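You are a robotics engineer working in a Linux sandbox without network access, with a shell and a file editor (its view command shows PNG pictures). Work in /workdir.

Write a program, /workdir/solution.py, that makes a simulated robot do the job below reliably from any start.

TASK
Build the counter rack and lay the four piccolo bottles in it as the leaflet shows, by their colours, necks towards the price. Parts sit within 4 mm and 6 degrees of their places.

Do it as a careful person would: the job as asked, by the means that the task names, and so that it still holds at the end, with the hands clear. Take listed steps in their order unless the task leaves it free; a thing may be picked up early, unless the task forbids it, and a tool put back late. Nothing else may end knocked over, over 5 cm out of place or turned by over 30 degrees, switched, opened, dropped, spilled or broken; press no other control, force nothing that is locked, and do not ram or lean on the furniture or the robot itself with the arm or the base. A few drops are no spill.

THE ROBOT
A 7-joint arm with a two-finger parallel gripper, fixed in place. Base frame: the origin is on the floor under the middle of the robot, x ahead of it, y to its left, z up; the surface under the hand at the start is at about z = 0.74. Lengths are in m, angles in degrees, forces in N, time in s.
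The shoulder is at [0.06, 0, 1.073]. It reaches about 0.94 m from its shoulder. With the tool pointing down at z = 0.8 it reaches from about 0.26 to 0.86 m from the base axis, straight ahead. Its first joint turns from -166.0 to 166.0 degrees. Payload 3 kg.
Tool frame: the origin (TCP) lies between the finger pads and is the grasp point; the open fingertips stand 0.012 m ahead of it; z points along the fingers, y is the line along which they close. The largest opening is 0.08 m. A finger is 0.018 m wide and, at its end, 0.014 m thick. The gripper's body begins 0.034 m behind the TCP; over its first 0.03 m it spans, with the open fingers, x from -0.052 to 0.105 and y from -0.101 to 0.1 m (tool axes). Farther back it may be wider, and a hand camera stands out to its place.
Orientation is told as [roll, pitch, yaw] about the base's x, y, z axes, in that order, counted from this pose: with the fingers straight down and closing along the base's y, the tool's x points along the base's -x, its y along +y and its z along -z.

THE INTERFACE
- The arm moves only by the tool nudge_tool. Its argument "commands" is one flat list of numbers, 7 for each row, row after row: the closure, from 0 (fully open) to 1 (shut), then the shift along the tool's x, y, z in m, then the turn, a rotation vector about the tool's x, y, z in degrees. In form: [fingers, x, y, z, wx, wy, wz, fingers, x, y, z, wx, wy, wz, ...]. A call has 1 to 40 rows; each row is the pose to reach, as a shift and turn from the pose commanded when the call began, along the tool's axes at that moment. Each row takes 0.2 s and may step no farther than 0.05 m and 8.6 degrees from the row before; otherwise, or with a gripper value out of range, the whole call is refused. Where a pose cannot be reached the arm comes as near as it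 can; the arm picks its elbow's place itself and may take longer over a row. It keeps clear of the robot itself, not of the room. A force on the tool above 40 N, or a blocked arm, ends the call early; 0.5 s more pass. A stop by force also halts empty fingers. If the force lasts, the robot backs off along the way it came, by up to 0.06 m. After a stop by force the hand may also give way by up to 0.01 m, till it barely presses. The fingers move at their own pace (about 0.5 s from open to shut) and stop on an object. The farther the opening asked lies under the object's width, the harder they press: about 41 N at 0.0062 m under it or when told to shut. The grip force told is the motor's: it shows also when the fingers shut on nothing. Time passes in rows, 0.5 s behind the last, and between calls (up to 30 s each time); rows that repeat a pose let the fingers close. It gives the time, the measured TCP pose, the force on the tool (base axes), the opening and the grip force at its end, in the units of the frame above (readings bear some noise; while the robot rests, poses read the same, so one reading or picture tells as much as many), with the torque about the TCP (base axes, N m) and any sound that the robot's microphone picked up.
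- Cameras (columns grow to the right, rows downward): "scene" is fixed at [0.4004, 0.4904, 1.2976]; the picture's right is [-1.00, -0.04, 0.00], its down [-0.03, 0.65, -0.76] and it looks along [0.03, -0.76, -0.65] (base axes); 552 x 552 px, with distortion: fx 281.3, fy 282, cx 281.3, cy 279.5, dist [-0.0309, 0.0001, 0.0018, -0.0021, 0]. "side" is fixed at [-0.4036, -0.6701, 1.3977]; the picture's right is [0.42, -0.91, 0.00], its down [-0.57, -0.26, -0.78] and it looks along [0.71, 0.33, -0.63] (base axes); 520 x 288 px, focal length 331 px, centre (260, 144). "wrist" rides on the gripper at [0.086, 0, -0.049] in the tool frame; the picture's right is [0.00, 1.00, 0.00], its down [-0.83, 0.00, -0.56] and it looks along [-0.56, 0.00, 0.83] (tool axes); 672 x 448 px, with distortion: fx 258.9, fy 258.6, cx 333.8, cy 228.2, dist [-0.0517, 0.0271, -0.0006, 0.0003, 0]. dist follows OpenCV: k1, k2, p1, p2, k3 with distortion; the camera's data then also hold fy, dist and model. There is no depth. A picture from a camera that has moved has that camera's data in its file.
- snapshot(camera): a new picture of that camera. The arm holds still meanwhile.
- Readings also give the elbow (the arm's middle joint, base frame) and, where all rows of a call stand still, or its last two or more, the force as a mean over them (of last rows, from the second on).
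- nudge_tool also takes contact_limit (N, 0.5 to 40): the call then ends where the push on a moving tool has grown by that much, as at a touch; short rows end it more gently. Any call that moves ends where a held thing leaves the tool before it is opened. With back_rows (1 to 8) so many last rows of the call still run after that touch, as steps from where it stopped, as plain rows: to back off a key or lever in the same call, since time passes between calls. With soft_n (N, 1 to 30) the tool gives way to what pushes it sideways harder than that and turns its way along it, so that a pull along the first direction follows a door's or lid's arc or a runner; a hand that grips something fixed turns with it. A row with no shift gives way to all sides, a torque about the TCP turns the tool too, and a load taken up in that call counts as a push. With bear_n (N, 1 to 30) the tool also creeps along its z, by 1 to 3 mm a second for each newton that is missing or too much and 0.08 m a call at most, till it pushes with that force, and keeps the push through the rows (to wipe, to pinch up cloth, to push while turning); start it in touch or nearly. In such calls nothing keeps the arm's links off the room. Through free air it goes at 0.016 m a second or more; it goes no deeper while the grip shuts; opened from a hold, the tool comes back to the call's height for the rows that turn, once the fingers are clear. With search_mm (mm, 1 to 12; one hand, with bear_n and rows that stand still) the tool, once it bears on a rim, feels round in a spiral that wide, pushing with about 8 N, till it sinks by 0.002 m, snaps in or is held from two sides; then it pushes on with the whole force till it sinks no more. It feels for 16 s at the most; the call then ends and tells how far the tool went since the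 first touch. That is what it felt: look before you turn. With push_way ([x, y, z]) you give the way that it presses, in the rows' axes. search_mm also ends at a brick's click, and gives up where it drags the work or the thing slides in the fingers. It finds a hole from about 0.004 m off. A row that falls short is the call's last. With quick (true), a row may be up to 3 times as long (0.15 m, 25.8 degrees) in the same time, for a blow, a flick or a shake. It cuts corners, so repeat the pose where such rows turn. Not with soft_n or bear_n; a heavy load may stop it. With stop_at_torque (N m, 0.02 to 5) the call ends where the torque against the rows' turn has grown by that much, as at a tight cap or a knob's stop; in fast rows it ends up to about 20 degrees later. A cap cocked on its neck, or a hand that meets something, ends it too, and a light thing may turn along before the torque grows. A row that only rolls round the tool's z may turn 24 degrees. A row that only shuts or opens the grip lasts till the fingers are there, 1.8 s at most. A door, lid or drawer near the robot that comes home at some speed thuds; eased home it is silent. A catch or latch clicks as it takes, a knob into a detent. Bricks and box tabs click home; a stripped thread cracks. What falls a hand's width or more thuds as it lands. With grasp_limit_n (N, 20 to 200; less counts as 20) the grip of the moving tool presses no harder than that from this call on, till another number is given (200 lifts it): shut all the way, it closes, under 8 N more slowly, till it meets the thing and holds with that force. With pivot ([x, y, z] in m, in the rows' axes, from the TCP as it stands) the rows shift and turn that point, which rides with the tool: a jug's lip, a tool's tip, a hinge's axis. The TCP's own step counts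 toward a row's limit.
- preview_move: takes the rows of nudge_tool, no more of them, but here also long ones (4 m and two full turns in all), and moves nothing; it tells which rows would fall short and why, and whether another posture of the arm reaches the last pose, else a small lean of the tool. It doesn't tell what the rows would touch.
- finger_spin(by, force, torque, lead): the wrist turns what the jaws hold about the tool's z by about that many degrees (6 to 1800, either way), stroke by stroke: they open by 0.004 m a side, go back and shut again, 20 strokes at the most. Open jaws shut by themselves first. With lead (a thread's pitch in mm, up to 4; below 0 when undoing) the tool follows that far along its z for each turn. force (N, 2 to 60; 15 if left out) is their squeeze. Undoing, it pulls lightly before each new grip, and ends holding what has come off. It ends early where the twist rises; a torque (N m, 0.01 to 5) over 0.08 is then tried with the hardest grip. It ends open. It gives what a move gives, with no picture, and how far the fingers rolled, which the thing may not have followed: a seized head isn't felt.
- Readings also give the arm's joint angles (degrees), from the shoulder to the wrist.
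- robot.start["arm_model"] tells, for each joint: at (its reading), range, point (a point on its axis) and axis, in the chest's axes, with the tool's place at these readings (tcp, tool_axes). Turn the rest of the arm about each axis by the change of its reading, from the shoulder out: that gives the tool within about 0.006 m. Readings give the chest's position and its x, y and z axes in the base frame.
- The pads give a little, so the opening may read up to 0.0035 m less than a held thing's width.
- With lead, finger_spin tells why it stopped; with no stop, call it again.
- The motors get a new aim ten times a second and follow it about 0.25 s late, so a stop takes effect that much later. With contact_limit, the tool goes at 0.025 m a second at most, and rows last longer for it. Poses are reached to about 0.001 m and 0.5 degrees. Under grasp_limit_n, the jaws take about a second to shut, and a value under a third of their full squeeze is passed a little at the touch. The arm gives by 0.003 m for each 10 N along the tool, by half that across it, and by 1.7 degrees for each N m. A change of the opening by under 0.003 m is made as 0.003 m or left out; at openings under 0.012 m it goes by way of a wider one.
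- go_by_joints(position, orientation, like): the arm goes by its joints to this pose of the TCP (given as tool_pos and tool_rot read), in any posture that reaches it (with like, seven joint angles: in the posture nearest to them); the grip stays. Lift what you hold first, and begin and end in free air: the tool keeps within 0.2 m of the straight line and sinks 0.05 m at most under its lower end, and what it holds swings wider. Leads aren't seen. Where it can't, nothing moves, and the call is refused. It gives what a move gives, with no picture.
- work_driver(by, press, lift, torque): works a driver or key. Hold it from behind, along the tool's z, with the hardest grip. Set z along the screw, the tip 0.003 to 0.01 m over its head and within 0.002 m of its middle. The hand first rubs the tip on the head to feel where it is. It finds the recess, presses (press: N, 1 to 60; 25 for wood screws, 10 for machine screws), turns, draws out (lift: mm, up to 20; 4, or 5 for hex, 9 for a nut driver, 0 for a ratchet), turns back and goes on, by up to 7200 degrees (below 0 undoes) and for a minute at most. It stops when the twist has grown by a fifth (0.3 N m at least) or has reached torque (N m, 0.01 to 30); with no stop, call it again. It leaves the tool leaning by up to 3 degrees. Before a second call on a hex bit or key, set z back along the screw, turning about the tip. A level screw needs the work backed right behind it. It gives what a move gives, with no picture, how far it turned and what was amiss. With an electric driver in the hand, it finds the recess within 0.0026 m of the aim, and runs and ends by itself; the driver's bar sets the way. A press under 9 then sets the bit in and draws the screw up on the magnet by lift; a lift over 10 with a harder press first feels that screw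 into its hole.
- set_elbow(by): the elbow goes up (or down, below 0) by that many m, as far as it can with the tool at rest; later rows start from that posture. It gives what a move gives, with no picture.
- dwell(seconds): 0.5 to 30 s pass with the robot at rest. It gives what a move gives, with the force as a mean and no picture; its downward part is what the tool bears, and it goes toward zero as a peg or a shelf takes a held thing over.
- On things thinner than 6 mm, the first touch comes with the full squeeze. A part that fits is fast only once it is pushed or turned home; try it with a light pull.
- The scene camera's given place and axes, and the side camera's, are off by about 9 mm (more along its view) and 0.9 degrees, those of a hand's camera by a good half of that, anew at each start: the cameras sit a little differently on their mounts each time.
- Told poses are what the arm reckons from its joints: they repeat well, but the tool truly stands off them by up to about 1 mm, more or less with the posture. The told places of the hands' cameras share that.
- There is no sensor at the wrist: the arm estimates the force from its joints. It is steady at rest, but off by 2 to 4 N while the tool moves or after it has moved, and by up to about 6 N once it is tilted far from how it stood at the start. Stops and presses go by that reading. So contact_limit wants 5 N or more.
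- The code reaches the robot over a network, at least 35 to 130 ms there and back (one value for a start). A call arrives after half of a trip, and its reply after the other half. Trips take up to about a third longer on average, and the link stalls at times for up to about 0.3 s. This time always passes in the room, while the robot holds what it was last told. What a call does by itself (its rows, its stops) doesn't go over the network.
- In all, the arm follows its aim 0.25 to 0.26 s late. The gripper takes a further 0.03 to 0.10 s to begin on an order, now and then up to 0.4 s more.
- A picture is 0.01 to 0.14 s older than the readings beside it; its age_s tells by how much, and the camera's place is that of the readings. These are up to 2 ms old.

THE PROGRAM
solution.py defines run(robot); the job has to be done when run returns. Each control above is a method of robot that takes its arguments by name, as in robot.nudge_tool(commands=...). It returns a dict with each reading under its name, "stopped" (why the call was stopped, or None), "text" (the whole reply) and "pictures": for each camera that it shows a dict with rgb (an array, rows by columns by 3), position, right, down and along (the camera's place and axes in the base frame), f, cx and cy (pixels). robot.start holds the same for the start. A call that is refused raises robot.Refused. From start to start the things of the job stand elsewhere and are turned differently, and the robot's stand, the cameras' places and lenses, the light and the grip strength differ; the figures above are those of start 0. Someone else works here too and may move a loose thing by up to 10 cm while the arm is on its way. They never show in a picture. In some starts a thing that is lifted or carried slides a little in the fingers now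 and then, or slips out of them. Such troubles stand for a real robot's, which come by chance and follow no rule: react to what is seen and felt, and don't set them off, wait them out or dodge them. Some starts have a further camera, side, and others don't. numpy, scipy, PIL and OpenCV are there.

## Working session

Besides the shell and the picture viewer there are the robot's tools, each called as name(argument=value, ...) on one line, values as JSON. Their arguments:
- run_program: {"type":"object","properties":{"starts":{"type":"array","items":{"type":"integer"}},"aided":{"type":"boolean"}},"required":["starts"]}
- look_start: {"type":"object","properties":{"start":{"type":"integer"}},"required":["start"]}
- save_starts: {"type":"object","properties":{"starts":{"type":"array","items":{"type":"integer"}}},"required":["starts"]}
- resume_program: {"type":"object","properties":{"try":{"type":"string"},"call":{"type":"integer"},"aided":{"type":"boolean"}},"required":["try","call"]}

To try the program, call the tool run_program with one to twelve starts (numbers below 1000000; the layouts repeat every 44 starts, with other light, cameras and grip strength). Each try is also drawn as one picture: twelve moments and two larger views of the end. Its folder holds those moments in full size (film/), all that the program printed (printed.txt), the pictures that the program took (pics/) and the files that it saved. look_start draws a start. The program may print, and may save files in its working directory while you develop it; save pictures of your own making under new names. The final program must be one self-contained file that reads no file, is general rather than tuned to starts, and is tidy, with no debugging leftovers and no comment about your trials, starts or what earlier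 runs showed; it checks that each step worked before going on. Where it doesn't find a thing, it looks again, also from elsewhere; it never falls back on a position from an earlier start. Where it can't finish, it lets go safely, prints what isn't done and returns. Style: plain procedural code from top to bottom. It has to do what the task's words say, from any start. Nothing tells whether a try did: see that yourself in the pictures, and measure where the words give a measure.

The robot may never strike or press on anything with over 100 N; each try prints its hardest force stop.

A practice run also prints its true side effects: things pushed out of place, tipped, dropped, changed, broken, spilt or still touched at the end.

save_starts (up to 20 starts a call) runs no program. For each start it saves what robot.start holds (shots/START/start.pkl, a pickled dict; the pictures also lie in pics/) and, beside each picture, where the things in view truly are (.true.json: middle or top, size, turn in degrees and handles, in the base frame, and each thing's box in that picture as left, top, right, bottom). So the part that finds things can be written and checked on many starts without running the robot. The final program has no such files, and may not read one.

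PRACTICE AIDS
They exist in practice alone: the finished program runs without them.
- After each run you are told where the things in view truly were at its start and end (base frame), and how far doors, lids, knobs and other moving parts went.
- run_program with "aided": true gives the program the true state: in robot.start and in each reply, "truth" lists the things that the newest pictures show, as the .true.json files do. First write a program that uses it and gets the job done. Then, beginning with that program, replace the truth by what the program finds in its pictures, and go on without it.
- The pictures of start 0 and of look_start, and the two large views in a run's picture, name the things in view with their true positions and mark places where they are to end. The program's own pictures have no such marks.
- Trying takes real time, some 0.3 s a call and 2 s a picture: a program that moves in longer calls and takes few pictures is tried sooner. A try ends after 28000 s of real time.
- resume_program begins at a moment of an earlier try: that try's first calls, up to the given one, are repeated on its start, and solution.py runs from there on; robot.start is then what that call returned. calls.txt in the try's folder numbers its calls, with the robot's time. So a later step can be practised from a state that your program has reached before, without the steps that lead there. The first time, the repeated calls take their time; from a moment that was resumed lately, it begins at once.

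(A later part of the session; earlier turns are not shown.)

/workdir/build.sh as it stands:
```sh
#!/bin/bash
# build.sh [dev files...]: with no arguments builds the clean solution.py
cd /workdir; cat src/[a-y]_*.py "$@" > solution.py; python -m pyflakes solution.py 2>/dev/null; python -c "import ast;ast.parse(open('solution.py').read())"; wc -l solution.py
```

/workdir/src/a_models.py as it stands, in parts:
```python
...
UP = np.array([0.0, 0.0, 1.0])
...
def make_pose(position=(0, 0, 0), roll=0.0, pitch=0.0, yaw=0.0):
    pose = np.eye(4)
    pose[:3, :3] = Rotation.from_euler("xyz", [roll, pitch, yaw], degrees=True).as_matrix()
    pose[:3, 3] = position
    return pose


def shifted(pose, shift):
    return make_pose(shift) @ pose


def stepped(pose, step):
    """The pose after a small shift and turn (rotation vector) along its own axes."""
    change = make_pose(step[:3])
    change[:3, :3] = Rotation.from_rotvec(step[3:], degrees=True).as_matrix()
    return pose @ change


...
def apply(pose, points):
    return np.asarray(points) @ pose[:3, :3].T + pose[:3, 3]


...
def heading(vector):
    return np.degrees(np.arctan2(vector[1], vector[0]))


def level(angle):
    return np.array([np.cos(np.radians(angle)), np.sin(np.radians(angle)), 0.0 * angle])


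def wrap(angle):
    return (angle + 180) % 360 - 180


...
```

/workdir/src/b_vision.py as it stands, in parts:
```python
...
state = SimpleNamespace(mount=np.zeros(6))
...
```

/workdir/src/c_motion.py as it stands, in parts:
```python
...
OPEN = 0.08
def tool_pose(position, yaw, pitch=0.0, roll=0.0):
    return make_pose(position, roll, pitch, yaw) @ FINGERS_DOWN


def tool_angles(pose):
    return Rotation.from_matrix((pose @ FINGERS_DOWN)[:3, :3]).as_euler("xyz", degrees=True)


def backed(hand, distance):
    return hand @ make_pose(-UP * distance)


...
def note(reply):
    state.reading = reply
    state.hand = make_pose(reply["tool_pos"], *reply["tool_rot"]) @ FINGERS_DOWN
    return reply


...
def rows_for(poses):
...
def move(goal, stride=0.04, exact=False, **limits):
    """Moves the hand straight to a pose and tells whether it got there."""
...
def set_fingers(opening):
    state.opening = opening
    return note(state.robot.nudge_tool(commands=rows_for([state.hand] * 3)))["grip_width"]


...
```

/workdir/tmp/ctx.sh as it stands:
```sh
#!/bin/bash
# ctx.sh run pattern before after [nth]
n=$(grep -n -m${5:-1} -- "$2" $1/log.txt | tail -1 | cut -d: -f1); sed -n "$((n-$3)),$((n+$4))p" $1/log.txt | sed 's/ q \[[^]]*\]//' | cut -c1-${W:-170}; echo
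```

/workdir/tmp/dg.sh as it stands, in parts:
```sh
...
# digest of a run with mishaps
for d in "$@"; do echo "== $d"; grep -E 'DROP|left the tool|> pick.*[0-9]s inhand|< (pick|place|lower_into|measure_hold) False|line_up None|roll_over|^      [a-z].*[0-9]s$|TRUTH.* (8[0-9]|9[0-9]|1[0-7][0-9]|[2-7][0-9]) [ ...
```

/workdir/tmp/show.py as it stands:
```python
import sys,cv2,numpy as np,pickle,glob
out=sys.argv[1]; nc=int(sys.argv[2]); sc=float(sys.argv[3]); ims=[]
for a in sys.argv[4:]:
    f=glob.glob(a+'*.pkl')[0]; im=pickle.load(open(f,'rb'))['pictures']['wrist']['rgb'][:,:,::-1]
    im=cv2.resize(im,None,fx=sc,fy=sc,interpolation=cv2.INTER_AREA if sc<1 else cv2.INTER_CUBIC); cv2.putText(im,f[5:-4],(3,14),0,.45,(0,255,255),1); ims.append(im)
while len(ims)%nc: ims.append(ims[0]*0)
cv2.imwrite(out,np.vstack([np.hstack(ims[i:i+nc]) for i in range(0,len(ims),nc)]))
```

```bash
cd /workdir && for s in 45 47 49 51; do echo == $s; grep -E 'DROP|> roll_over|TRUTH.*rail|< pick False|passed its limit|blocked' runs/032_start$s/log.txt | sed -E 's/ q \[[^]]*\]//; s/ cpu[0-9.]+//' | cut -c1-130 | uniq -c | head -24; done; W=150 tmp/ctx.sh runs/032_start45 '> roll_over' 0 44
```

```text
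== 45
      1   TRUTH low cradle rail [0.603, 0.253, 0.762] -41.0 0 72
      1  < pick False 
      1   TRUTH low cradle rail [0.597, 0.246, 0.762] -41.0 0 9
      1  DROP 6 0.021 0.01
      1   TRUTH low cradle rail [0.59, 0.253, 0.762] -41.0 0 10
      1   TRUTH low cradle rail [0.351, 0.543, 0.849] 26.0 0 21
      1  DROP 7 0.01 0.01
      1   TRUTH tall cradle rail [0.573, 0.232, 0.762] -43.0 90 28
      1  > roll_over tall rail(559.7 218.1 761.5 | 89.3 -0.5 136.9) m+0.22/434s
      1  > roll_over tall rail(557.9 216.8 762.2 | 89.2 -0.5 137.0) m+0.24/440s
      1   TRUTH tall cradle rail [0.57, 0.231, 0.762] -43.0 90 3
      1  > roll_over tall rail(556.6 215.1 761.9 | 90.5 -0.4 137.0) m+0.18/139s
      1  > roll_over tall rail(556.6 215.1 762.5 | 90.5 -0.5 136.9) m+0.24/417s
      1   TRUTH tall cradle rail [0.569, 0.228, 0.762] -43.0 90 3
      1  > roll_over tall rail(555.3 213.8 760.8 | 89.0 -0.2 137.2) m+0.21/438s
      1   TRUTH tall cradle rail [0.566, 0.227, 0.762] -42.0 90 3
      1  < pick False 
      1  > roll_over tall rail(553.0 212.4 761.3 | 89.8 -0.1 138.1) m+0.12/169s
      1   TRUTH tall cradle rail [0.562, 0.226, 0.762] -42.0 90 4
      1   TRUTH tall cradle rail [0.561, 0.223, 0.762] -42.0 90 3
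== 47
      1  DROP 6 0.008 0.03
      1   TRUTH low cradle rail [0.702, 0.211, 0.762] -47.0 0 4
      1   TRUTH low cradle rail [0.549, 0.381, 0.849] 33.0 0 21
      1  DROP 7 0.023 0.04
      1   TRUTH tall cradle rail [0.609, 0.14, 0.762] -47.0 90 33
      1  > roll_over tall rail(622.8 152.0 762.1 | 89.5 0.1 -47.2) m+0.13/446s
      1   TRUTH tall cradle rail [0.686, 0.166, 0.762] -47.0 90 49
      1  > roll_over tall rail(700.2 178.2 761.4 | 90.0 0.0 -47.5) m+0.05/472s
      1   TRUTH tall cradle rail [0.689, 0.169, 0.762] -48.0 90 4
      1  > roll_over tall rail(704.4 182.6 761.7 | 91.1 0.3 -49.1) m+0.07/427s
      1   TRUTH tall cradle rail [0.691, 0.172, 0.762] -49.0 90 4
      1   TRUTH tall cradle rail [0.693, 0.175, 0.762] -50.0 90 4
      1   TRUTH tall cradle rail [0.71, 0.195, 0.768] -50.0 0 27
      1   TRUTH tall cradle rail [0.487, 0.475, 0.855] 33.0 0 21
== 49
      1  < pick False 
      1  DROP 6 0.039 0.03
      1   TRUTH low cradle rail [0.642, 0.205, 0.764] -62.0 90 33
      1  > roll_over low rail(631.0 198.4 763.0 | 85.5 -0.9 117.7) m+0.13/437s
      1   TRUTH low cradle rail [0.646, 0.204, 0.764] -61.0 90 4
      1  > roll_over low rail(636.4 197.2 762.5 | 82.8 -1.2 118.6) m+0.15/410s
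      1   TRUTH low cradle rail [0.65, 0.204, 0.764] -60.0 90 4
      2  < pick False 
      1  > roll_over low rail(639.4 196.5 764.2 | 89.7 -2.0 120.6) m+0.05/149s
      1   TRUTH low cradle rail [0.653, 0.204, 0.764] -58.0 90 3
      1   TRUTH low cradle rail [0.656, 0.205, 0.764] -56.0 90 3
      1  > roll_over low rail(645.7 197.3 763.2 | 87.6 -0.7 123.6) m+0.15/423s
      1   TRUTH low cradle rail [0.659, 0.207, 0.764] -54.0 90 4
      1  > roll_over low rail(647.1 197.1 763.0 | 76.8 -0.2 126.3) m+0.12/468s
      1  > roll_over low rail(647.0 197.4 762.0 | 75.6 0.6 126.4) m+0.10/477s
      1  > roll_over low rail(646.7 197.5 760.2 | 76.2 0.5 126.7) m+0.10/471s
== 51
      1  DROP 6 0.038 0.01
      1   TRUTH low cradle rail [0.534, -0.22, 0.762] -99.0 90 3
      1  > roll_over low rail(546.5 -221.4 761.8 | 91.0 0.4 -99.0) m+0.24/411s
      1   TRUTH low cradle rail [0.551, -0.223, 0.762] -98.0 0 17
      1   TRUTH low cradle rail [0.484, 0.054, 0.849] -36.0 0 22
      1  DROP 7 0.001 0.03
      1   TRUTH tall cradle rail [0.463, -0.194, 0.762] -101.0 90 24
      1  > roll_over tall rail(445.4 -190.3 759.1 | 81.0 0.0 79.5) m+0.19/436s
      1   TRUTH tall cradle rail [0.46, -0.194, 0.762] -101.0 90 3
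      1   [322] t 511.6 10 {'contact_limit': 6} [0.4452, -0.1919, 0.7831] [0.0, -0.2, -9.9] F [-0.2, 0.4, -0.6] w 0.0 STOP stopped in row 
      1   TRUTH tall cradle rail [0.457, -0.195, 0.762] -101.0 90 3
      1  > roll_over tall rail(438.9 -191.4 758.8 | 83.6 0.2 79.4) m+0.23/436s
      1   TRUTH tall cradle rail [0.454, -0.195, 0.762] -101.0 90 3
      1   TRUTH tall cradle rail [0.451, -0.194, 0.762] -101.0 90 3
      1  > roll_over tall rail(432.9 -189.1 759.6 | 83.4 0.1 79.0) m+0.21/422s
      1   TRUTH tall cradle rail [0.45, -0.189, 0.762] -101.0 90 5
      1   TRUTH tall cradle rail [0.449, -0.186, 0.762] -101.0 90 3
      1  > roll_over tall rail(429.1 -182.3 761.1 | 88.5 0.1 79.2) m+0.22/473s
      1   TRUTH tall cradle rail [0.446, -0.188, 0.762] -101.0 90 4
      1  > roll_over tall rail(427.4 -183.2 760.9 | 88.6 -0.3 78.1) m+0.24/474s
      1   TRUTH tall cradle rail [0.419, -0.185, 0.768] -102.0 0 28
      1   TRUTH tall cradle rail [0.55, 0.146, 0.855] -36.0 0 22
 > roll_over tall rail(559.7 218.1 761.5 | 89.3 -0.5 136.9) m+0.22/434s
  [273] t 419.9 7  [0.5611, 0.2198, 1.0499] [0.0, 0.3, 46.8] F [-2.4, -0.4, -0.3] w 0.0798  
  [274] t 428.3 6 {'contact_limit': 14} [0.5618, 0.2192, 0.8572] [-0.2, -0.1, 46.7] F [-1.0, -0.1, -0.2] w 0.0798  
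  [275] pic 62
  < best_fit tall rail(560.1 217.3 762.0 | 90.1 -0.0 136.9) m+0.19/335  
  [276] t 430.0 3  [0.5617, 0.2192, 0.8573] [-0.2, -0.1, 47.2] F [-1.5, -0.8, -0.8] w 0.0  
  [277] t 431.2 3  [0.5611, 0.2185, 0.7952] [-0.4, 0.7, 46.8] F [-1.7, 0.8, -0.4] w 0.0  
  [278] t 432.2 2  [0.5619, 0.2201, 0.7953] [-0.4, 0.6, 46.8] F [-2.0, -0.5, -0.7] w 0.0  
  [279] t 433.1 2  [0.5619, 0.2184, 0.7948] [-0.2, 1.1, 46.8] F [-2.2, -0.2, 0.0] w 0.0  
  [280] t 435.4 10 {'contact_limit': 6} [0.5616, 0.2191, 0.7827] [-0.6, 0.9, 47.2] F [-1.9, 0.5, 0.7] w 0.0 STOP stopped in row 9: the force on the to
  [281] t 439.4 17  [0.5405, 0.1962, 0.7725] [-0.6, -24.1, 47.3] F [-2.2, 1.0, -0.7] w 0.0  
  [282] t 440.6 3  [0.5396, 0.1961, 0.8324] [-0.6, -24.1, 47.3] F [-1.7, 0.8, -1.5] w 0.0  
  [283] t 442.2 5  [0.5623, 0.2204, 0.8579] [-0.6, 0.7, 46.8] F [-2.5, -0.2, -0.8] w 0.0  
  [284] t 443.7 3  [0.5623, 0.2203, 0.858] [-0.6, 0.6, 46.8] F [-2.3, 0.0, -0.5] w 0.0795  
  [285] t 444.7 2 {'contact_limit': 14} [0.5606, 0.2185, 0.8583] [-0.1, 0.4, 46.8] F [-1.4, 0.7, -0.6] w 0.0795  
  [286] pic 63
  < best_fit tall rail(559.1 217.2 761.8 | 90.0 0.1 136.9) m+0.20/332  
  [287] t 446.5 3  [0.5606, 0.2185, 0.8581] [-0.1, 0.4, 46.8] F [-1.2, 0.6, -0.9] w 0.0  
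  [288] t 447.6 3  [0.5599, 0.218, 0.7954] [0.1, -0.3, 46.8] F [-1.6, 0.5, -0.1] w 0.0  
  [289] t 448.6 2  [0.5596, 0.2179, 0.7945] [0.1, -0.3, 46.8] F [-2.1, 0.9, 0.1] w 0.0  
  [290] t 449.6 2  [0.5597, 0.2176, 0.795] [-0.4, 0.0, 46.8] F [-1.6, 0.5, -0.2] w 0.0  
  [291] t 452.1 11 {'contact_limit': 6} [0.5603, 0.2175, 0.7826] [-0.4, 0.0, 46.8] F [-2.6, -0.6, 0.7] w 0.0 STOP stopped in row 10: the force on the 
  [292] t 456.1 17  [0.5406, 0.1958, 0.7726] [-0.1, -25.1, 47.1] F [-3.0, 1.4, -0.4] w 0.0  
  [293] t 457.3 3  [0.5399, 0.1953, 0.8316] [-0.1, -25.1, 47.1] F [-2.0, 1.5, -0.7] w 0.0  
  [294] t 458.8 5  [0.5595, 0.218, 0.8583] [0.1, -0.1, 46.7] F [-2.1, 0.3, -0.9] w 0.0  
  [295] t 460.4 3  [0.5594, 0.218, 0.8583] [0.1, -0.1, 46.7] F [-2.3, 0.3, -1.0] w 0.0795  
  [296] t 461.4 2 {'contact_limit': 14} [0.5611, 0.2188, 0.8582] [0.1, -0.1, 46.7] F [-1.8, 0.8, -0.4] w 0.0795  
  [297] pic 64
  < best_fit tall rail(558.5 217.0 761.6 | 89.8 0.0 136.8) m+0.19/333  
  [298] t 463.1 3  [0.561, 0.2189, 0.8581] [0.1, -0.1, 47.2] F [-2.6, 0.8, -0.8] w 0.0  
  [299] t 464.3 3  [0.5609, 0.2194, 0.794] [-0.1, -0.3, 46.7] F [-2.0, 1.1, 0.0] w 0.0  
  [300] t 465.2 2  [0.5609, 0.2194, 0.7952] [-0.1, -0.3, 46.7] F [-2.4, 1.0, -0.1] w 0.0  
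  [301] t 466.2 2  [0.5604, 0.2189, 0.7939] [0.1, 0.1, 47.0] F [-1.7, 0.8, -0.4] w 0.0  
  [302] t 468.6 10 {'contact_limit': 6} [0.5605, 0.2193, 0.7825] [0.1, 0.1, 47.0] F [-2.5, -0.2, 0.1] w 0.0 STOP stopped in row 9: the force on the to
  [303] t 472.6 17  [0.5392, 0.197, 0.773] [-0.1, -25.3, 47.0] F [-2.7, 0.4, -0.7] w 0.0  
  [304] t 473.8 3  [0.5395, 0.196, 0.8336] [-0.1, -25.3, 46.9] F [-2.4, -0.1, 1.0] w 0.0  
  [305] t 475.3 5  [0.5604, 0.22, 0.8581] [0.3, -0.1, 46.8] F [-1.6, 1.6, 0.2] w 0.0  
  [306] t 477.3 3  [0.5603, 0.22, 0.8581] [0.3, -0.1, 46.8] F [-1.9, 1.4, 0.4] w 0.08  
  [307] t 478.3 2 {'contact_limit': 14} [0.5592, 0.2167, 0.8577] [-0.2, 0.1, 46.8] F [-2.1, 0.7, -0.6] w 0.08  
  [308] pic 65
  < best_fit tall rail(558.6 216.9 761.9 | 89.7 -0.1 136.9) m+0.19/332  
  [309] t 480.0 3  [0.5591, 0.2167, 0.8576] [-0.2, 0.1, 46.8] F [-2.3, 0.8, -0.6] w 0.0  
  [310] t 481.2 3  [0.5581, 0.2167, 0.7946] [0.1, -0.4, 46.8] F [-1.8, 0.8, -0.9] w 0.0  
  [311] t 482.1 2  [0.5592, 0.217, 0.7944] [-0.1, 0.3, 46.8] F [-0.6, 0.4, -0.4] w 0.0  
  [312] t 483.1 2  [0.5581, 0.2168, 0.7957] [0.1, -0.4, 46.8] F [-1.0, 0.7, 0.0] w 0.0  
```

```bash
cd /workdir && cat tmp/rolltest.py; cat tmp/mkrestore.py; grep -n -B3 -A3 'passed its limit' runs/032_start51/log.txt | sed -E 's/ q \[[^]]*\]//' | cut -c1-260; grep -n -E '^27[0-4]' runs/032_start45/calls.txt | cut -c1-100; python tmp/show.py tmp/a.png 2 1 runs/032_start45/062 runs/032_start49/060
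```

```text
def run(robot):
    state.robot, state.opening = robot, OPEN
    note(robot.start)
    def rail():
        return [t for t in robot.snapshot(camera="wrist").get("truth") if "tall" in t["name"]][0]
    set_fingers(0)
    for s_in, cap, press, step in VARIANTS:
        t = rail()
        way = level(t["yaw"] + 90.4)
        edge = np.array(t["centre"]) + way * 0.0196 + UP * 0.009
        touch = tool_pose(edge + (0.009 - s_in) * way + 0.012 * UP, heading(way))
        move(shifted(touch, UP * 0.03)); move(shifted(touch, UP * 0.012), exact=True)
        move(shifted(touch, -UP * 0.006), stride=0.002, contact_limit=6)
        start = state.hand.copy()
        corner = start[:3, 3] - 0.012 * UP - 0.009 * way
        pivot = corner + s_in * way - 0.022 * UP
        arc = []
        for angle in range(0, 68, step):
            turn = Rotation.from_rotvec(np.cross(UP, way) * angle, degrees=True)
            lean = make_pose(pivot + turn.apply(corner - pivot) - press * UP)
            lean[:3, :3] = Rotation.from_rotvec(np.cross(UP, way) * min(angle, cap), degrees=True).as_matrix()
            arc.append(lean @ shifted(start, -corner))
        stop = note(robot.nudge_tool(commands=rows_for(arc)))["stopped"]
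        move(shifted(state.hand, UP * 0.06))
        u = rail()
        print(s_in, cap, press, step, "->", u["tilt"], round((np.array(u["centre"]) - t["centre"]) @ way * 1000), stop or "")
        if u["tilt"] < 20:
            way = level(u["yaw"] + 90.4)
            p = tool_pose(np.array(u["centre"]) + way * 0.022 + UP * 0.026, heading(way))
            move(shifted(p, UP * 0.04)); move(p); move(shifted(p, -way * 0.035 - UP * 0.003), stride=0.004); move(shifted(state.hand, UP * 0.06))
            if rail()["tilt"] < 20:
                print("stays up"); break
VARIANTS = [(s, cap, 0.0018, st) for st in (4, 8) for cap in (25, 42) for s in (0.008, 0.0105, 0.013)]
import sys,pickle
d=pickle.load(open(sys.argv[1],'rb')); st=d['state']
for x in st['loose']+[st['rack']]:
    if hasattr(x,'matches'): del x.matches
st['refuted']=[]; st['failed']=[]
open('/workdir/tmp/rest_data.py','w').write('\nRESTORE="'+pickle.dumps({k:d[k] for k in('mount','lens','state')}).hex()+'"\n')
636-  [319] t 507.5 3  [0.4456, -0.1913, 0.8584] [0.0, 0.0, -10.4] F [-2.9, 0.0, -0.9] w 0.0  
637-  [320] t 508.6 3  [0.4454, -0.1916, 0.7943] [-0.4, -0.3, -10.4] F [-0.7, 0.4, 0.4] w 0.0  
638-  [321] t 509.6 2  [0.4454, -0.1916, 0.7943] [0.1, -0.3, -10.5] F [-0.5, -0.1, -0.5] w 0.0  
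639:  [322] t 511.6 10 {'contact_limit': 6} [0.4452, -0.1919, 0.7831] [0.0, -0.2, -9.9] F [-0.2, 0.4, -0.6] w 0.0 STOP stopped in row 8: the force on the tool passed its limit at 40 N (the readings are from after the stop); the commanded pose is now the measur
640-  [323] t 515.6 17  [0.4151, -0.1863, 0.7751] [-0.1, -25.2, -10.0] F [-0.4, 1.2, 1.1] w 0.0  
641-  [324] t 516.8 3  [0.4151, -0.1864, 0.8348] [-0.2, -25.1, -10.0] F [-0.4, 1.4, -0.9] w 0.0  
642-  [325] t 519.0 5  [0.4443, -0.191, 0.8574] [0.1, -0.4, -10.3] F [0.0, 0.5, -1.4] w 0.0  
270:270 398.4 s snapshot
271:271 401.5 s nudge_tool
272:272 401.6 s snapshot
273:273 419.9 s nudge_tool
274:274 428.3 s nudge_tool
```

View /workdir/tmp/a.png

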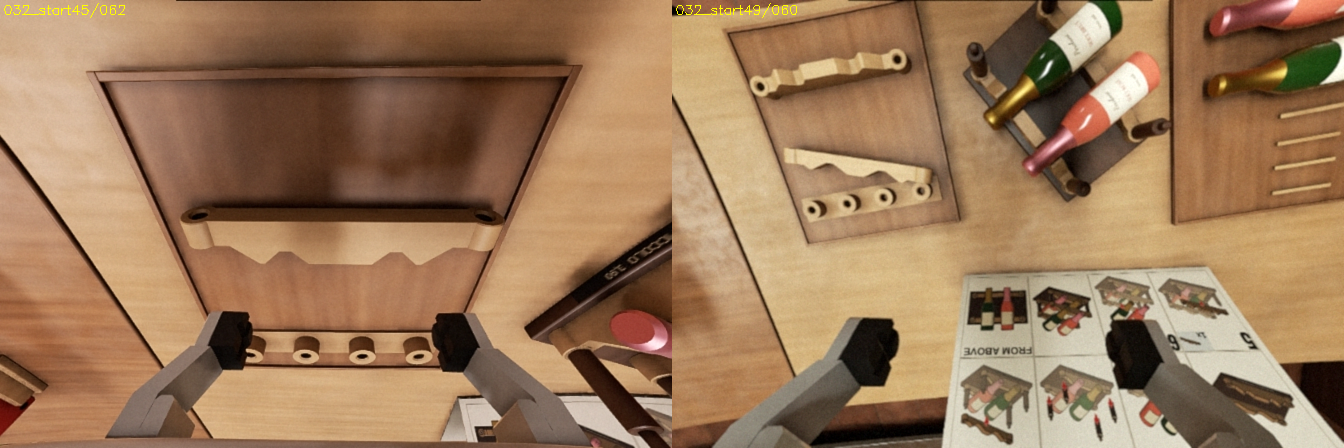

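```bash
cd /workdir && cat > tmp/rolltest.py <<'EOF'


def run(robot):
    state.robot, state.opening = robot, OPEN
    note(robot.start)
    def rail():
        return [t for t in robot.snapshot(camera="wrist").get("truth") if "tall" in t["name"]][0]
    def turn_over(mid, way, width, top, pivot, tilt, depth, slack, step):
        hand = tool_pose(mid * [1, 1, 0] + UP * (top + 0.012 - depth), heading(way) + 90)
        if abs(wrap(tool_angles(hand)[2] - 30)) > 90: hand = hand @ make_pose(yaw=180)
        move(backed(hand, 0.05)); set_fingers(width + 0.016); move(backed(hand, 0.03), exact=True)
        move(hand, stride=0.005, contact_limit=12)
        w = set_fingers(0)
        start = state.hand.copy(); tip = start[:3, 3] - 0.012 * UP - way * w / 2
        arc = []
        for angle in range(0, 72, step):
            turn, lean = (stepped(np.eye(4), np.r_[0, 0, 0, np.cross(UP, way) * by]) for by in (angle, min(angle, tilt)))
            arc.append(shifted(lean @ shifted(start, -tip + way * slack / 2 * (angle > tilt)), pivot + apply(turn, tip - pivot) + 0.001 * UP))
        n = tilt // step + 1
        s1 = note(robot.nudge_tool(commands=rows_for(arc[:n])))["stopped"]
        a = rail()["tilt"]
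        state.opening = w + slack
        s2 = note(robot.nudge_tool(commands=rows_for(arc[n:])))["stopped"]
        b = rail()["tilt"]
        move(shifted(state.hand, UP * 0.06)); move(backed(hand, 0.075)); set_fingers(OPEN)
        return w, a, b, s1, s2
    way = level(rail()["yaw"] + 90)
    way = way * np.sign(-way @ level(45))
    for tilt, depth, slack, step in VARIANTS:
        t = rail(); c = np.array(t["centre"]); ax = level(t["yaw"] + 90); way = ax * np.sign(ax @ way)
        if t["tilt"] < 20:
            r = turn_over(c, -way, 0.018, c[2] + 0.019, c - way * 0.013 - 0.019 * UP, 24, 0.008, 0.008, 4)
            t = rail(); c = np.array(t["centre"]); ax = level(t["yaw"] + 90); way = ax * np.sign(ax @ way)
            print("down", r, t["tilt"], t["centre"])
            if abs(t["tilt"] - 90) > 20: break
        r = turn_over(c, way, 0.038, c[2] + 0.009, c + way * 0.019 - 0.013 * UP, tilt, depth, slack, step)
        u = rail()
        print(tilt, depth, slack, step, r, "->", u["tilt"], round((np.array(u["centre"]) - c) @ way * 1000))
VARIANTS = [(tilt, depth, 0.007, 4) for tilt in (28, 20, 24) for depth in (0.008, 0.012)] + [(24, 0.008, 0.01, 4), (24, 0.01, 0.004, 4), (24, 0.01, 0.007, 6), (16, 0.01, 0.006, 4)]
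EOF
./build.sh tmp/rolltest.py
```

```text
1297 solution.py
```

resume_program(try="032_start45", call=274, aided=true)

```text
start 45: the program ran to its end; ended at 603 s after 155 calls; force stops 0; side effects: none; picture: runs/033_start45/film.png
truly, at the start (base frame, m): rack plinth middle [0.376, 0.492, 0.767], turned 26.0 degrees; rack post middle [0.616, 0.401, 0.798], turned -43.0 degrees; rack post middle [0.66, 0.361, 0.798], turned -43.0 degrees; rack post middle [0.704, 0.32, 0.798], turned -43.0 degrees; rack post middle [0.748, 0.279, 0.798], turned -43.0 degrees; low cradle rail middle [0.649, 0.308, 0.762], turned -44.0 degrees; tall cradle rail middle [0.56, 0.208, 0.768], turned -43.0 degrees; piccolo bottle middle [0.151, 0.688, 0.775], turned 38.0 degrees; piccolo bottle middle [0.092, 0.642, 0.775], turned 38.0 degrees; piccolo bottle middle [0.209, 0.733, 0.775], turned 38.0 degrees; piccolo bottle middle [0.268, 0.778, 0.775], turned 38.0 degrees; parts board middle [0.614, 0.267, 0.754], turned -43.0 degrees
truly, at the end (base frame, m): rack plinth middle [0.376, 0.492, 0.767], turned 26.0 degrees; rack post middle [0.441, 0.587, 0.807], turned 7.0 degrees; rack post middle [0.491, 0.485, 0.807], turned 28.0 degrees; rack post middle [0.311, 0.398, 0.807], turned -13.0 degrees; rack post middle [0.262, 0.499, 0.807], turned -8.0 degrees; low cradle rail middle [0.351, 0.543, 0.849], turned 26.0 degrees; tall cradle rail middle [0.566, 0.224, 0.762], turned -41.0 degrees; piccolo bottle middle [0.339, 0.477, 0.796], turned 26.0 degrees; piccolo bottle middle [0.41, 0.513, 0.796], turned 26.0 degrees; piccolo bottle middle [0.209, 0.733, 0.775], turned 38.0 degrees; piccolo bottle middle [0.268, 0.778, 0.775], turned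 38.0 degrees; parts board middle [0.614, 0.267, 0.754], turned -43.0 degrees
28 0.008 0.007 4 (0.0374, 62, 90, None, None) -> 90 0
28 0.012 0.007 4 (0.0374, 62, 90, None, None) -> 90 0
20 0.008 0.007 4 (0.0373, 70, 90, None, None) -> 90 2
20 0.012 0.007 4 (0.0373, 70, 90, None, None) -> 90 1
24 0.008 0.007 4 (0.0374, 66, 90, None, None) -> 90 2
24 0.012 0.007 4 (0.0373, 66, 90, None, None) -> 90 2
24 0.008 0.01 4 (0.0373, 66, 90, None, None) -> 90 0
24 0.01 0.004 4 (0.0373, 66, 90, None, None) -> 90 -1
24 0.01 0.007 6 (0.0373, 66, 90, None, None) -> 90 2
16 0.01 0.006 4 (0.0373, 74, 90, None, None) -> 90 1
```

```bash
cd /workdir && cat > tmp/rolltest.py <<'EOF'


def run(robot):
    state.robot, state.opening = robot, OPEN
    note(robot.start)
    def rail():
        return [t for t in robot.snapshot(camera="wrist").get("truth") if "tall" in t["name"]][0]
    def press(c, way, inside, force, pace):
        hand = tool_pose(c + way * (0.019 - inside) + UP * 0.021, heading(way))
        if abs(wrap(tool_angles(hand)[2] - 30)) > 90: hand = hand @ make_pose(yaw=180)
        move(backed(hand, 0.04)); set_fingers(0); move(backed(hand, 0.008), exact=True)
        move(backed(hand, -0.004), stride=0.001, contact_limit=5)
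        note(robot.nudge_tool(commands=rows_for([state.hand] * 5), bear_n=force))
        out = [round((state.hand[2, 3] - hand[2, 3]) * 1000, 1)]
        for k in range(3):
            note(robot.nudge_tool(commands=rows_for([shifted(state.hand, way * pace * i) for i in range(1, int(0.009 / pace) + 1)]), bear_n=force))
            t = rail(); out.append((t["tilt"], round((np.array(t["centre"]) - c) @ way * 1000), round((state.hand[2, 3] - hand[2, 3]) * 1000)))
        move(shifted(state.hand, UP * 0.06)); set_fingers(OPEN)
        return out
    def sweep(mid, way, width, top, pivot, tilt, depth, slack, pace, rise):
        hand = tool_pose(mid * [1, 1, 0] + UP * (top + 0.012 - depth), heading(way) + 90)
        if abs(wrap(tool_angles(hand)[2] - 30)) > 90: hand = hand @ make_pose(yaw=180)
        move(backed(hand, 0.05)); set_fingers(width + 0.016); move(backed(hand, 0.03), exact=True)
        move(hand, stride=0.005, contact_limit=12)
        w = set_fingers(0)
        arc = [shifted(stepped(np.eye(4), np.r_[0, 0, 0, np.cross(UP, way) * a]) @ shifted(state.hand, -pivot), pivot + 0.001 * UP) for a in range(0, tilt + 1, 4)]
        arc += [shifted(arc[-1], -way * 0.015)] * 3
        note(robot.nudge_tool(commands=rows_for(arc)))
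        rows = rows_for([shifted(state.hand, way * pace)])
        state.opening = w + slack
        rows += rows_for([shifted(state.hand, way * pace * i + UP * rise * (i - 1)) for i in range(2, 2 + int(round(0.03 / pace)))])
        s = note(robot.nudge_tool(commands=rows))["stopped"]
        b = rail()["tilt"]
        move(shifted(state.hand, UP * 0.06)); move(backed(hand, 0.075)); set_fingers(OPEN)
        return b, s
    way = level(rail()["yaw"] + 90)
    way = way * np.sign(-way @ level(45))
    for v in VARIANTS:
        t = rail(); c = np.array(t["centre"]); ax = level(t["yaw"] + 90); way = ax * np.sign(ax @ way)
        if t["tilt"] < 20:
            p = tool_pose(c + way * 0.022 + UP * 0.026, heading(-way)); set_fingers(0)
            move(shifted(p, UP * 0.04)); move(p); move(shifted(p, -way * 0.035 - UP * 0.003), stride=0.004); move(shifted(state.hand, UP * 0.06)); set_fingers(OPEN)
            t = rail(); c = np.array(t["centre"]); ax = level(t["yaw"] + 90); way = ax * np.sign(ax @ way)
            print("down", t["tilt"], t["centre"])
            if abs(t["tilt"] - 90) > 20: break
        r = press(c, way, *v) if len(v) == 3 else sweep(c, way, 0.038, c[2] + 0.009, c + way * 0.019 - 0.013 * UP, *v)
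        u = rail()
        print(v, r, "->", u["tilt"], round((np.array(u["centre"]) - c) @ way * 1000))
VARIANTS = [(0.005, 6, 0.001), (0.001, 6, 0.001), (-0.002, 6, 0.001), (0.003, 12, 0.001), (28, 0.012, 0.007, 0.015, 0.002), (28, 0.012, 0.007, 0.03, 0.004)]
EOF
./build.sh tmp/rolltest.py
```

```text
1307 solution.py
```

resume_program(try="032_start45", call=274, aided=true)

```text
start 45: the program ran to its end; ended at 546 s after 99 calls; force stops 0; side effects: none; picture: runs/034_start45/film.png
truly, at the start (base frame, m): rack plinth middle [0.376, 0.492, 0.767], turned 26.0 degrees; rack post middle [0.616, 0.401, 0.798], turned -43.0 degrees; rack post middle [0.66, 0.361, 0.798], turned -43.0 degrees; rack post middle [0.704, 0.32, 0.798], turned -43.0 degrees; rack post middle [0.748, 0.279, 0.798], turned -43.0 degrees; low cradle rail middle [0.649, 0.308, 0.762], turned -44.0 degrees; tall cradle rail middle [0.56, 0.208, 0.768], turned -43.0 degrees; piccolo bottle middle [0.151, 0.688, 0.775], turned 38.0 degrees; piccolo bottle middle [0.092, 0.642, 0.775], turned 38.0 degrees; piccolo bottle middle [0.209, 0.733, 0.775], turned 38.0 degrees; piccolo bottle middle [0.268, 0.778, 0.775], turned 38.0 degrees; parts board middle [0.614, 0.267, 0.754], turned -43.0 degrees
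truly, at the end (base frame, m): rack plinth middle [0.376, 0.492, 0.767], turned 26.0 degrees; rack post middle [0.441, 0.587, 0.807], turned 7.0 degrees; rack post middle [0.491, 0.485, 0.807], turned 28.0 degrees; rack post middle [0.311, 0.398, 0.807], turned -13.0 degrees; rack post middle [0.262, 0.499, 0.807], turned -8.0 degrees; low cradle rail middle [0.351, 0.543, 0.849], turned 26.0 degrees; tall cradle rail middle [0.514, 0.166, 0.762], turned -45.0 degrees; piccolo bottle middle [0.339, 0.477, 0.796], turned 26.0 degrees; piccolo bottle middle [0.41, 0.513, 0.796], turned 26.0 degrees; piccolo bottle middle [0.209, 0.733, 0.775], turned 38.0 degrees; piccolo bottle middle [0.268, 0.778, 0.775], turned 38.0 degrees; parts board middle [0.603, 0.255, 0.754], turned -43.0 degrees
(0.005, 6, 0.001) [np.float64(-0.6), (89, 8, -1), (89, 17, 0), (89, 25, 0)] -> 90 25
(0.001, 6, 0.001) [np.float64(-0.5), (90, 8, -1), (90, 16, 0), (90, 25, 0)] -> 90 25
(-0.002, 6, 0.001) [np.float64(-0.6), (72, 4, 1), (98, -7, -4), (90, -6, -18)] -> 90 -6
(0.003, 12, 0.001) [np.float64(-0.6), (89, 5, -1), (90, 15, -1), (89, 23, 0)] -> 90 26
(28, 0.012, 0.007, 0.015, 0.002) (90, None) -> 90 5
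(28, 0.012, 0.007, 0.03, 0.004) (90, None) -> 90 12
```

```bash
cd /workdir && cat > tmp/rolltest.py <<'EOF'


def run(robot):
    state.robot, state.opening = robot, OPEN
    note(robot.start)
    def rail():
        return [t for t in robot.snapshot(camera="wrist").get("truth") if "tall" in t["name"]][0]
    def spin(way, a):
        return stepped(np.eye(4), np.r_[0, 0, 0, np.cross(UP, way) * a])
    def slant(c, way, along, width, before, after, low):
        pivot = c + way * 0.019 - 0.013 * UP + np.cross(UP, way) * along
        tip = pivot - way * width + UP * low
        hand = tool_pose(way * (width / np.cos(np.radians(before))) / 2 + 0.012 * UP, heading(way) + 90)
        if abs(wrap(tool_angles(hand)[2] - 30)) > 90: hand = hand @ make_pose(yaw=180)
        hand = shifted(spin(way, -before) @ hand, tip)
        move(shifted(hand, UP * 0.06)); set_fingers(width + 0.014); move(shifted(hand, UP * 0.03), exact=True)
        move(hand, stride=0.004, contact_limit=10)
        dz = round((state.hand[2, 3] - hand[2, 3]) * 1000, 1)
        w = set_fingers(0)
        a0 = rail()["tilt"]
        arc = [shifted(spin(way, a) @ shifted(state.hand, -pivot), pivot + 0.001 * UP) for a in np.linspace(0, before + after, 12)]
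        s = note(robot.nudge_tool(commands=rows_for(arc), contact_limit=15))["stopped"]
        a = rail()["tilt"]
        state.opening = w + 0.008
        note(robot.nudge_tool(commands=rows_for([shifted(state.hand, (way * 0.002 + UP * 0.003) * i) for i in range(1, 12)])))
        b = rail()["tilt"]
        move(shifted(state.hand, UP * 0.04)); set_fingers(OPEN)
        return float(dz), w, a0, a, b, s and s[:30]
    way = level(rail()["yaw"] + 90)
    way = way * np.sign(-way @ level(45))
    for v in VARIANTS:
        t = rail(); c = np.array(t["centre"]); ax = level(t["yaw"] + 90); way = ax * np.sign(ax @ way)
        if t["tilt"] < 20:
            p = tool_pose(c + way * 0.022 + UP * 0.026, heading(-way)); set_fingers(0)
            move(shifted(p, UP * 0.04)); move(p); move(shifted(p, -way * 0.035 - UP * 0.003), stride=0.004); move(shifted(state.hand, UP * 0.06)); set_fingers(OPEN)
            t = rail(); c = np.array(t["centre"]); ax = level(t["yaw"] + 90); way = ax * np.sign(ax @ way)
            print("down", t["tilt"], t["centre"])
            if abs(t["tilt"] - 90) > 20: break
        r = slant(c, way, *v)
        u = rail()
        print(v, r, "->", u["tilt"], round((np.array(u["centre"]) - c) @ way * 1000))
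VARIANTS = [(0, 0.038, 20, 30, 0.0065), (0.04, 0.028, 26, 30, 0.008), (0.1, 0.022, 26, 30, 0.009), (0.08, 0.023, 27, 30, 0.009), (0.04, 0.028, 22, 33, 0.007), (0.1, 0.022, 22, 33, 0.007)]
EOF
./build.sh tmp/rolltest.py
```

```text
1300 solution.py
```

resume_program(try="032_start45", call=274, aided=true)

```text
start 45: the program ran to its end; ended at 541 s after 95 calls; force stops 0; side effects: none; picture: runs/035_start45/film.png
truly, at the start (base frame, m): rack plinth middle [0.376, 0.492, 0.767], turned 26.0 degrees; rack post middle [0.616, 0.401, 0.798], turned -43.0 degrees; rack post middle [0.66, 0.361, 0.798], turned -43.0 degrees; rack post middle [0.704, 0.32, 0.798], turned -43.0 degrees; rack post middle [0.748, 0.279, 0.798], turned -43.0 degrees; low cradle rail middle [0.649, 0.308, 0.762], turned -44.0 degrees; tall cradle rail middle [0.56, 0.208, 0.768], turned -43.0 degrees; piccolo bottle middle [0.151, 0.688, 0.775], turned 38.0 degrees; piccolo bottle middle [0.092, 0.642, 0.775], turned 38.0 degrees; piccolo bottle middle [0.209, 0.733, 0.775], turned 38.0 degrees; piccolo bottle middle [0.268, 0.778, 0.775], turned 38.0 degrees; parts board middle [0.614, 0.267, 0.754], turned -43.0 degrees
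truly, at the end (base frame, m): rack plinth middle [0.376, 0.492, 0.767], turned 26.0 degrees; rack post middle [0.441, 0.587, 0.807], turned 7.0 degrees; rack post middle [0.491, 0.485, 0.807], turned 28.0 degrees; rack post middle [0.311, 0.398, 0.807], turned -13.0 degrees; rack post middle [0.262, 0.499, 0.807], turned -8.0 degrees; low cradle rail middle [0.351, 0.543, 0.849], turned 26.0 degrees; tall cradle rail middle [0.493, 0.153, 0.764], turned -39.0 degrees; piccolo bottle middle [0.339, 0.477, 0.796], turned 26.0 degrees; piccolo bottle middle [0.41, 0.513, 0.796], turned 26.0 degrees; piccolo bottle middle [0.209, 0.733, 0.775], turned 38.0 degrees; piccolo bottle middle [0.268, 0.778, 0.775], turned 38.0 degrees; parts board middle [0.611, 0.263, 0.754], turned -43.0 degrees; filter sheet middle [0.963, -0.008, 0.81], turned -45.0 degrees
(0, 0.038, 20, 30, 0.0065) (0.3, 0.0387, 95, 45, 90, None) -> 90 1
(0.04, 0.028, 26, 30, 0.008) (0.5, 0.0, 90, 90, 90, 'stopped in row 11: the force o') -> 90 42
(0.1, 0.022, 26, 30, 0.009) (0.1, 0.0227, 101, 54, 90, None) -> 90 11
(0.08, 0.023, 27, 30, 0.009) (-0.5, 0.0, 91, 90, 90, 'stopped in row 11: the force o') -> 90 30
(0.04, 0.028, 22, 33, 0.007) (0.1, 0.0317, 93, 38, 90, None) -> 90 -1
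(0.1, 0.022, 22, 33, 0.007) (0.5, 0.0221, 110, 56, 70, None) -> 70 29
```

```bash
cd /workdir && python - <<'EOF'
s=open('tmp/rolltest.py').read()
s=s.replace('before, after, low):','before, after, low, slack, rise):').replace('w + 0.008','w + slack').replace('(way * 0.002 + UP * 0.003) * i) for i in range(1, 12)','(way + UP * rise) * 0.003 * i) for i in range(1, 9)')
s=s[:s.index('VARIANTS = ')]+'VARIANTS = [(0, 0.038, 20, 33, 0.0065, 0.006, 0.2), (0.04, 0.029, 20, 33, 0.007, 0.006, 0.2), (0, 0.038, 18, 33, 0.0065, 0.01, 0.0), (0.04, 0.029, 20, 33, 0.007, 0.01, 0.0), (0, 0.038, 18, 28, 0.0065, 0.006, 0.1), (0, 0.038, 18, 24, 0.0065, 0.006, 0.1)]\n'
open('tmp/rolltest.py','w').write(s)
EOF
./build.sh tmp/rolltest.py
```

```text
1300 solution.py
```

resume_program(try="032_start45", call=274, aided=true)

```text
start 45: the program ran to its end; ended at 526 s after 71 calls; force stops 0; side effects: none; picture: runs/036_start45/film.png
truly, at the start (base frame, m): rack plinth middle [0.376, 0.492, 0.767], turned 26.0 degrees; rack post middle [0.616, 0.401, 0.798], turned -43.0 degrees; rack post middle [0.66, 0.361, 0.798], turned -43.0 degrees; rack post middle [0.704, 0.32, 0.798], turned -43.0 degrees; rack post middle [0.748, 0.279, 0.798], turned -43.0 degrees; low cradle rail middle [0.649, 0.308, 0.762], turned -44.0 degrees; tall cradle rail middle [0.56, 0.208, 0.768], turned -43.0 degrees; piccolo bottle middle [0.151, 0.688, 0.775], turned 38.0 degrees; piccolo bottle middle [0.092, 0.642, 0.775], turned 38.0 degrees; piccolo bottle middle [0.209, 0.733, 0.775], turned 38.0 degrees; piccolo bottle middle [0.268, 0.778, 0.775], turned 38.0 degrees; parts board middle [0.614, 0.267, 0.754], turned -43.0 degrees
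truly, at the end (base frame, m): rack plinth middle [0.376, 0.492, 0.767], turned 26.0 degrees; rack post middle [0.441, 0.587, 0.807], turned 7.0 degrees; rack post middle [0.491, 0.485, 0.807], turned 28.0 degrees; rack post middle [0.311, 0.398, 0.807], turned -13.0 degrees; rack post middle [0.262, 0.499, 0.807], turned -8.0 degrees; low cradle rail middle [0.351, 0.543, 0.849], turned 26.0 degrees; tall cradle rail middle [0.564, 0.219, 0.768], turned -42.0 degrees; piccolo bottle middle [0.339, 0.477, 0.796], turned 26.0 degrees; piccolo bottle middle [0.41, 0.513, 0.796], turned 26.0 degrees; piccolo bottle middle [0.209, 0.733, 0.775], turned 38.0 degrees; piccolo bottle middle [0.268, 0.778, 0.775], turned 38.0 degrees; parts board middle [0.614, 0.267, 0.754], turned -43.0 degrees
(0, 0.038, 20, 33, 0.0065, 0.006, 0.2) (0.3, 0.0387, 95, 42, 0, None) -> 0 35
down 90 [0.572, 0.229, 0.762]
(0.04, 0.029, 20, 33, 0.007, 0.006, 0.2) (-0.3, 0.0317, 93, 40, 0, None) -> 0 35
down 90 [0.57, 0.227, 0.762]
(0, 0.038, 18, 33, 0.0065, 0.01, 0.0) (-0.1, 0.0389, 93, 42, 33, None) -> 0 41
down 0 [0.564, 0.219, 0.768]
```

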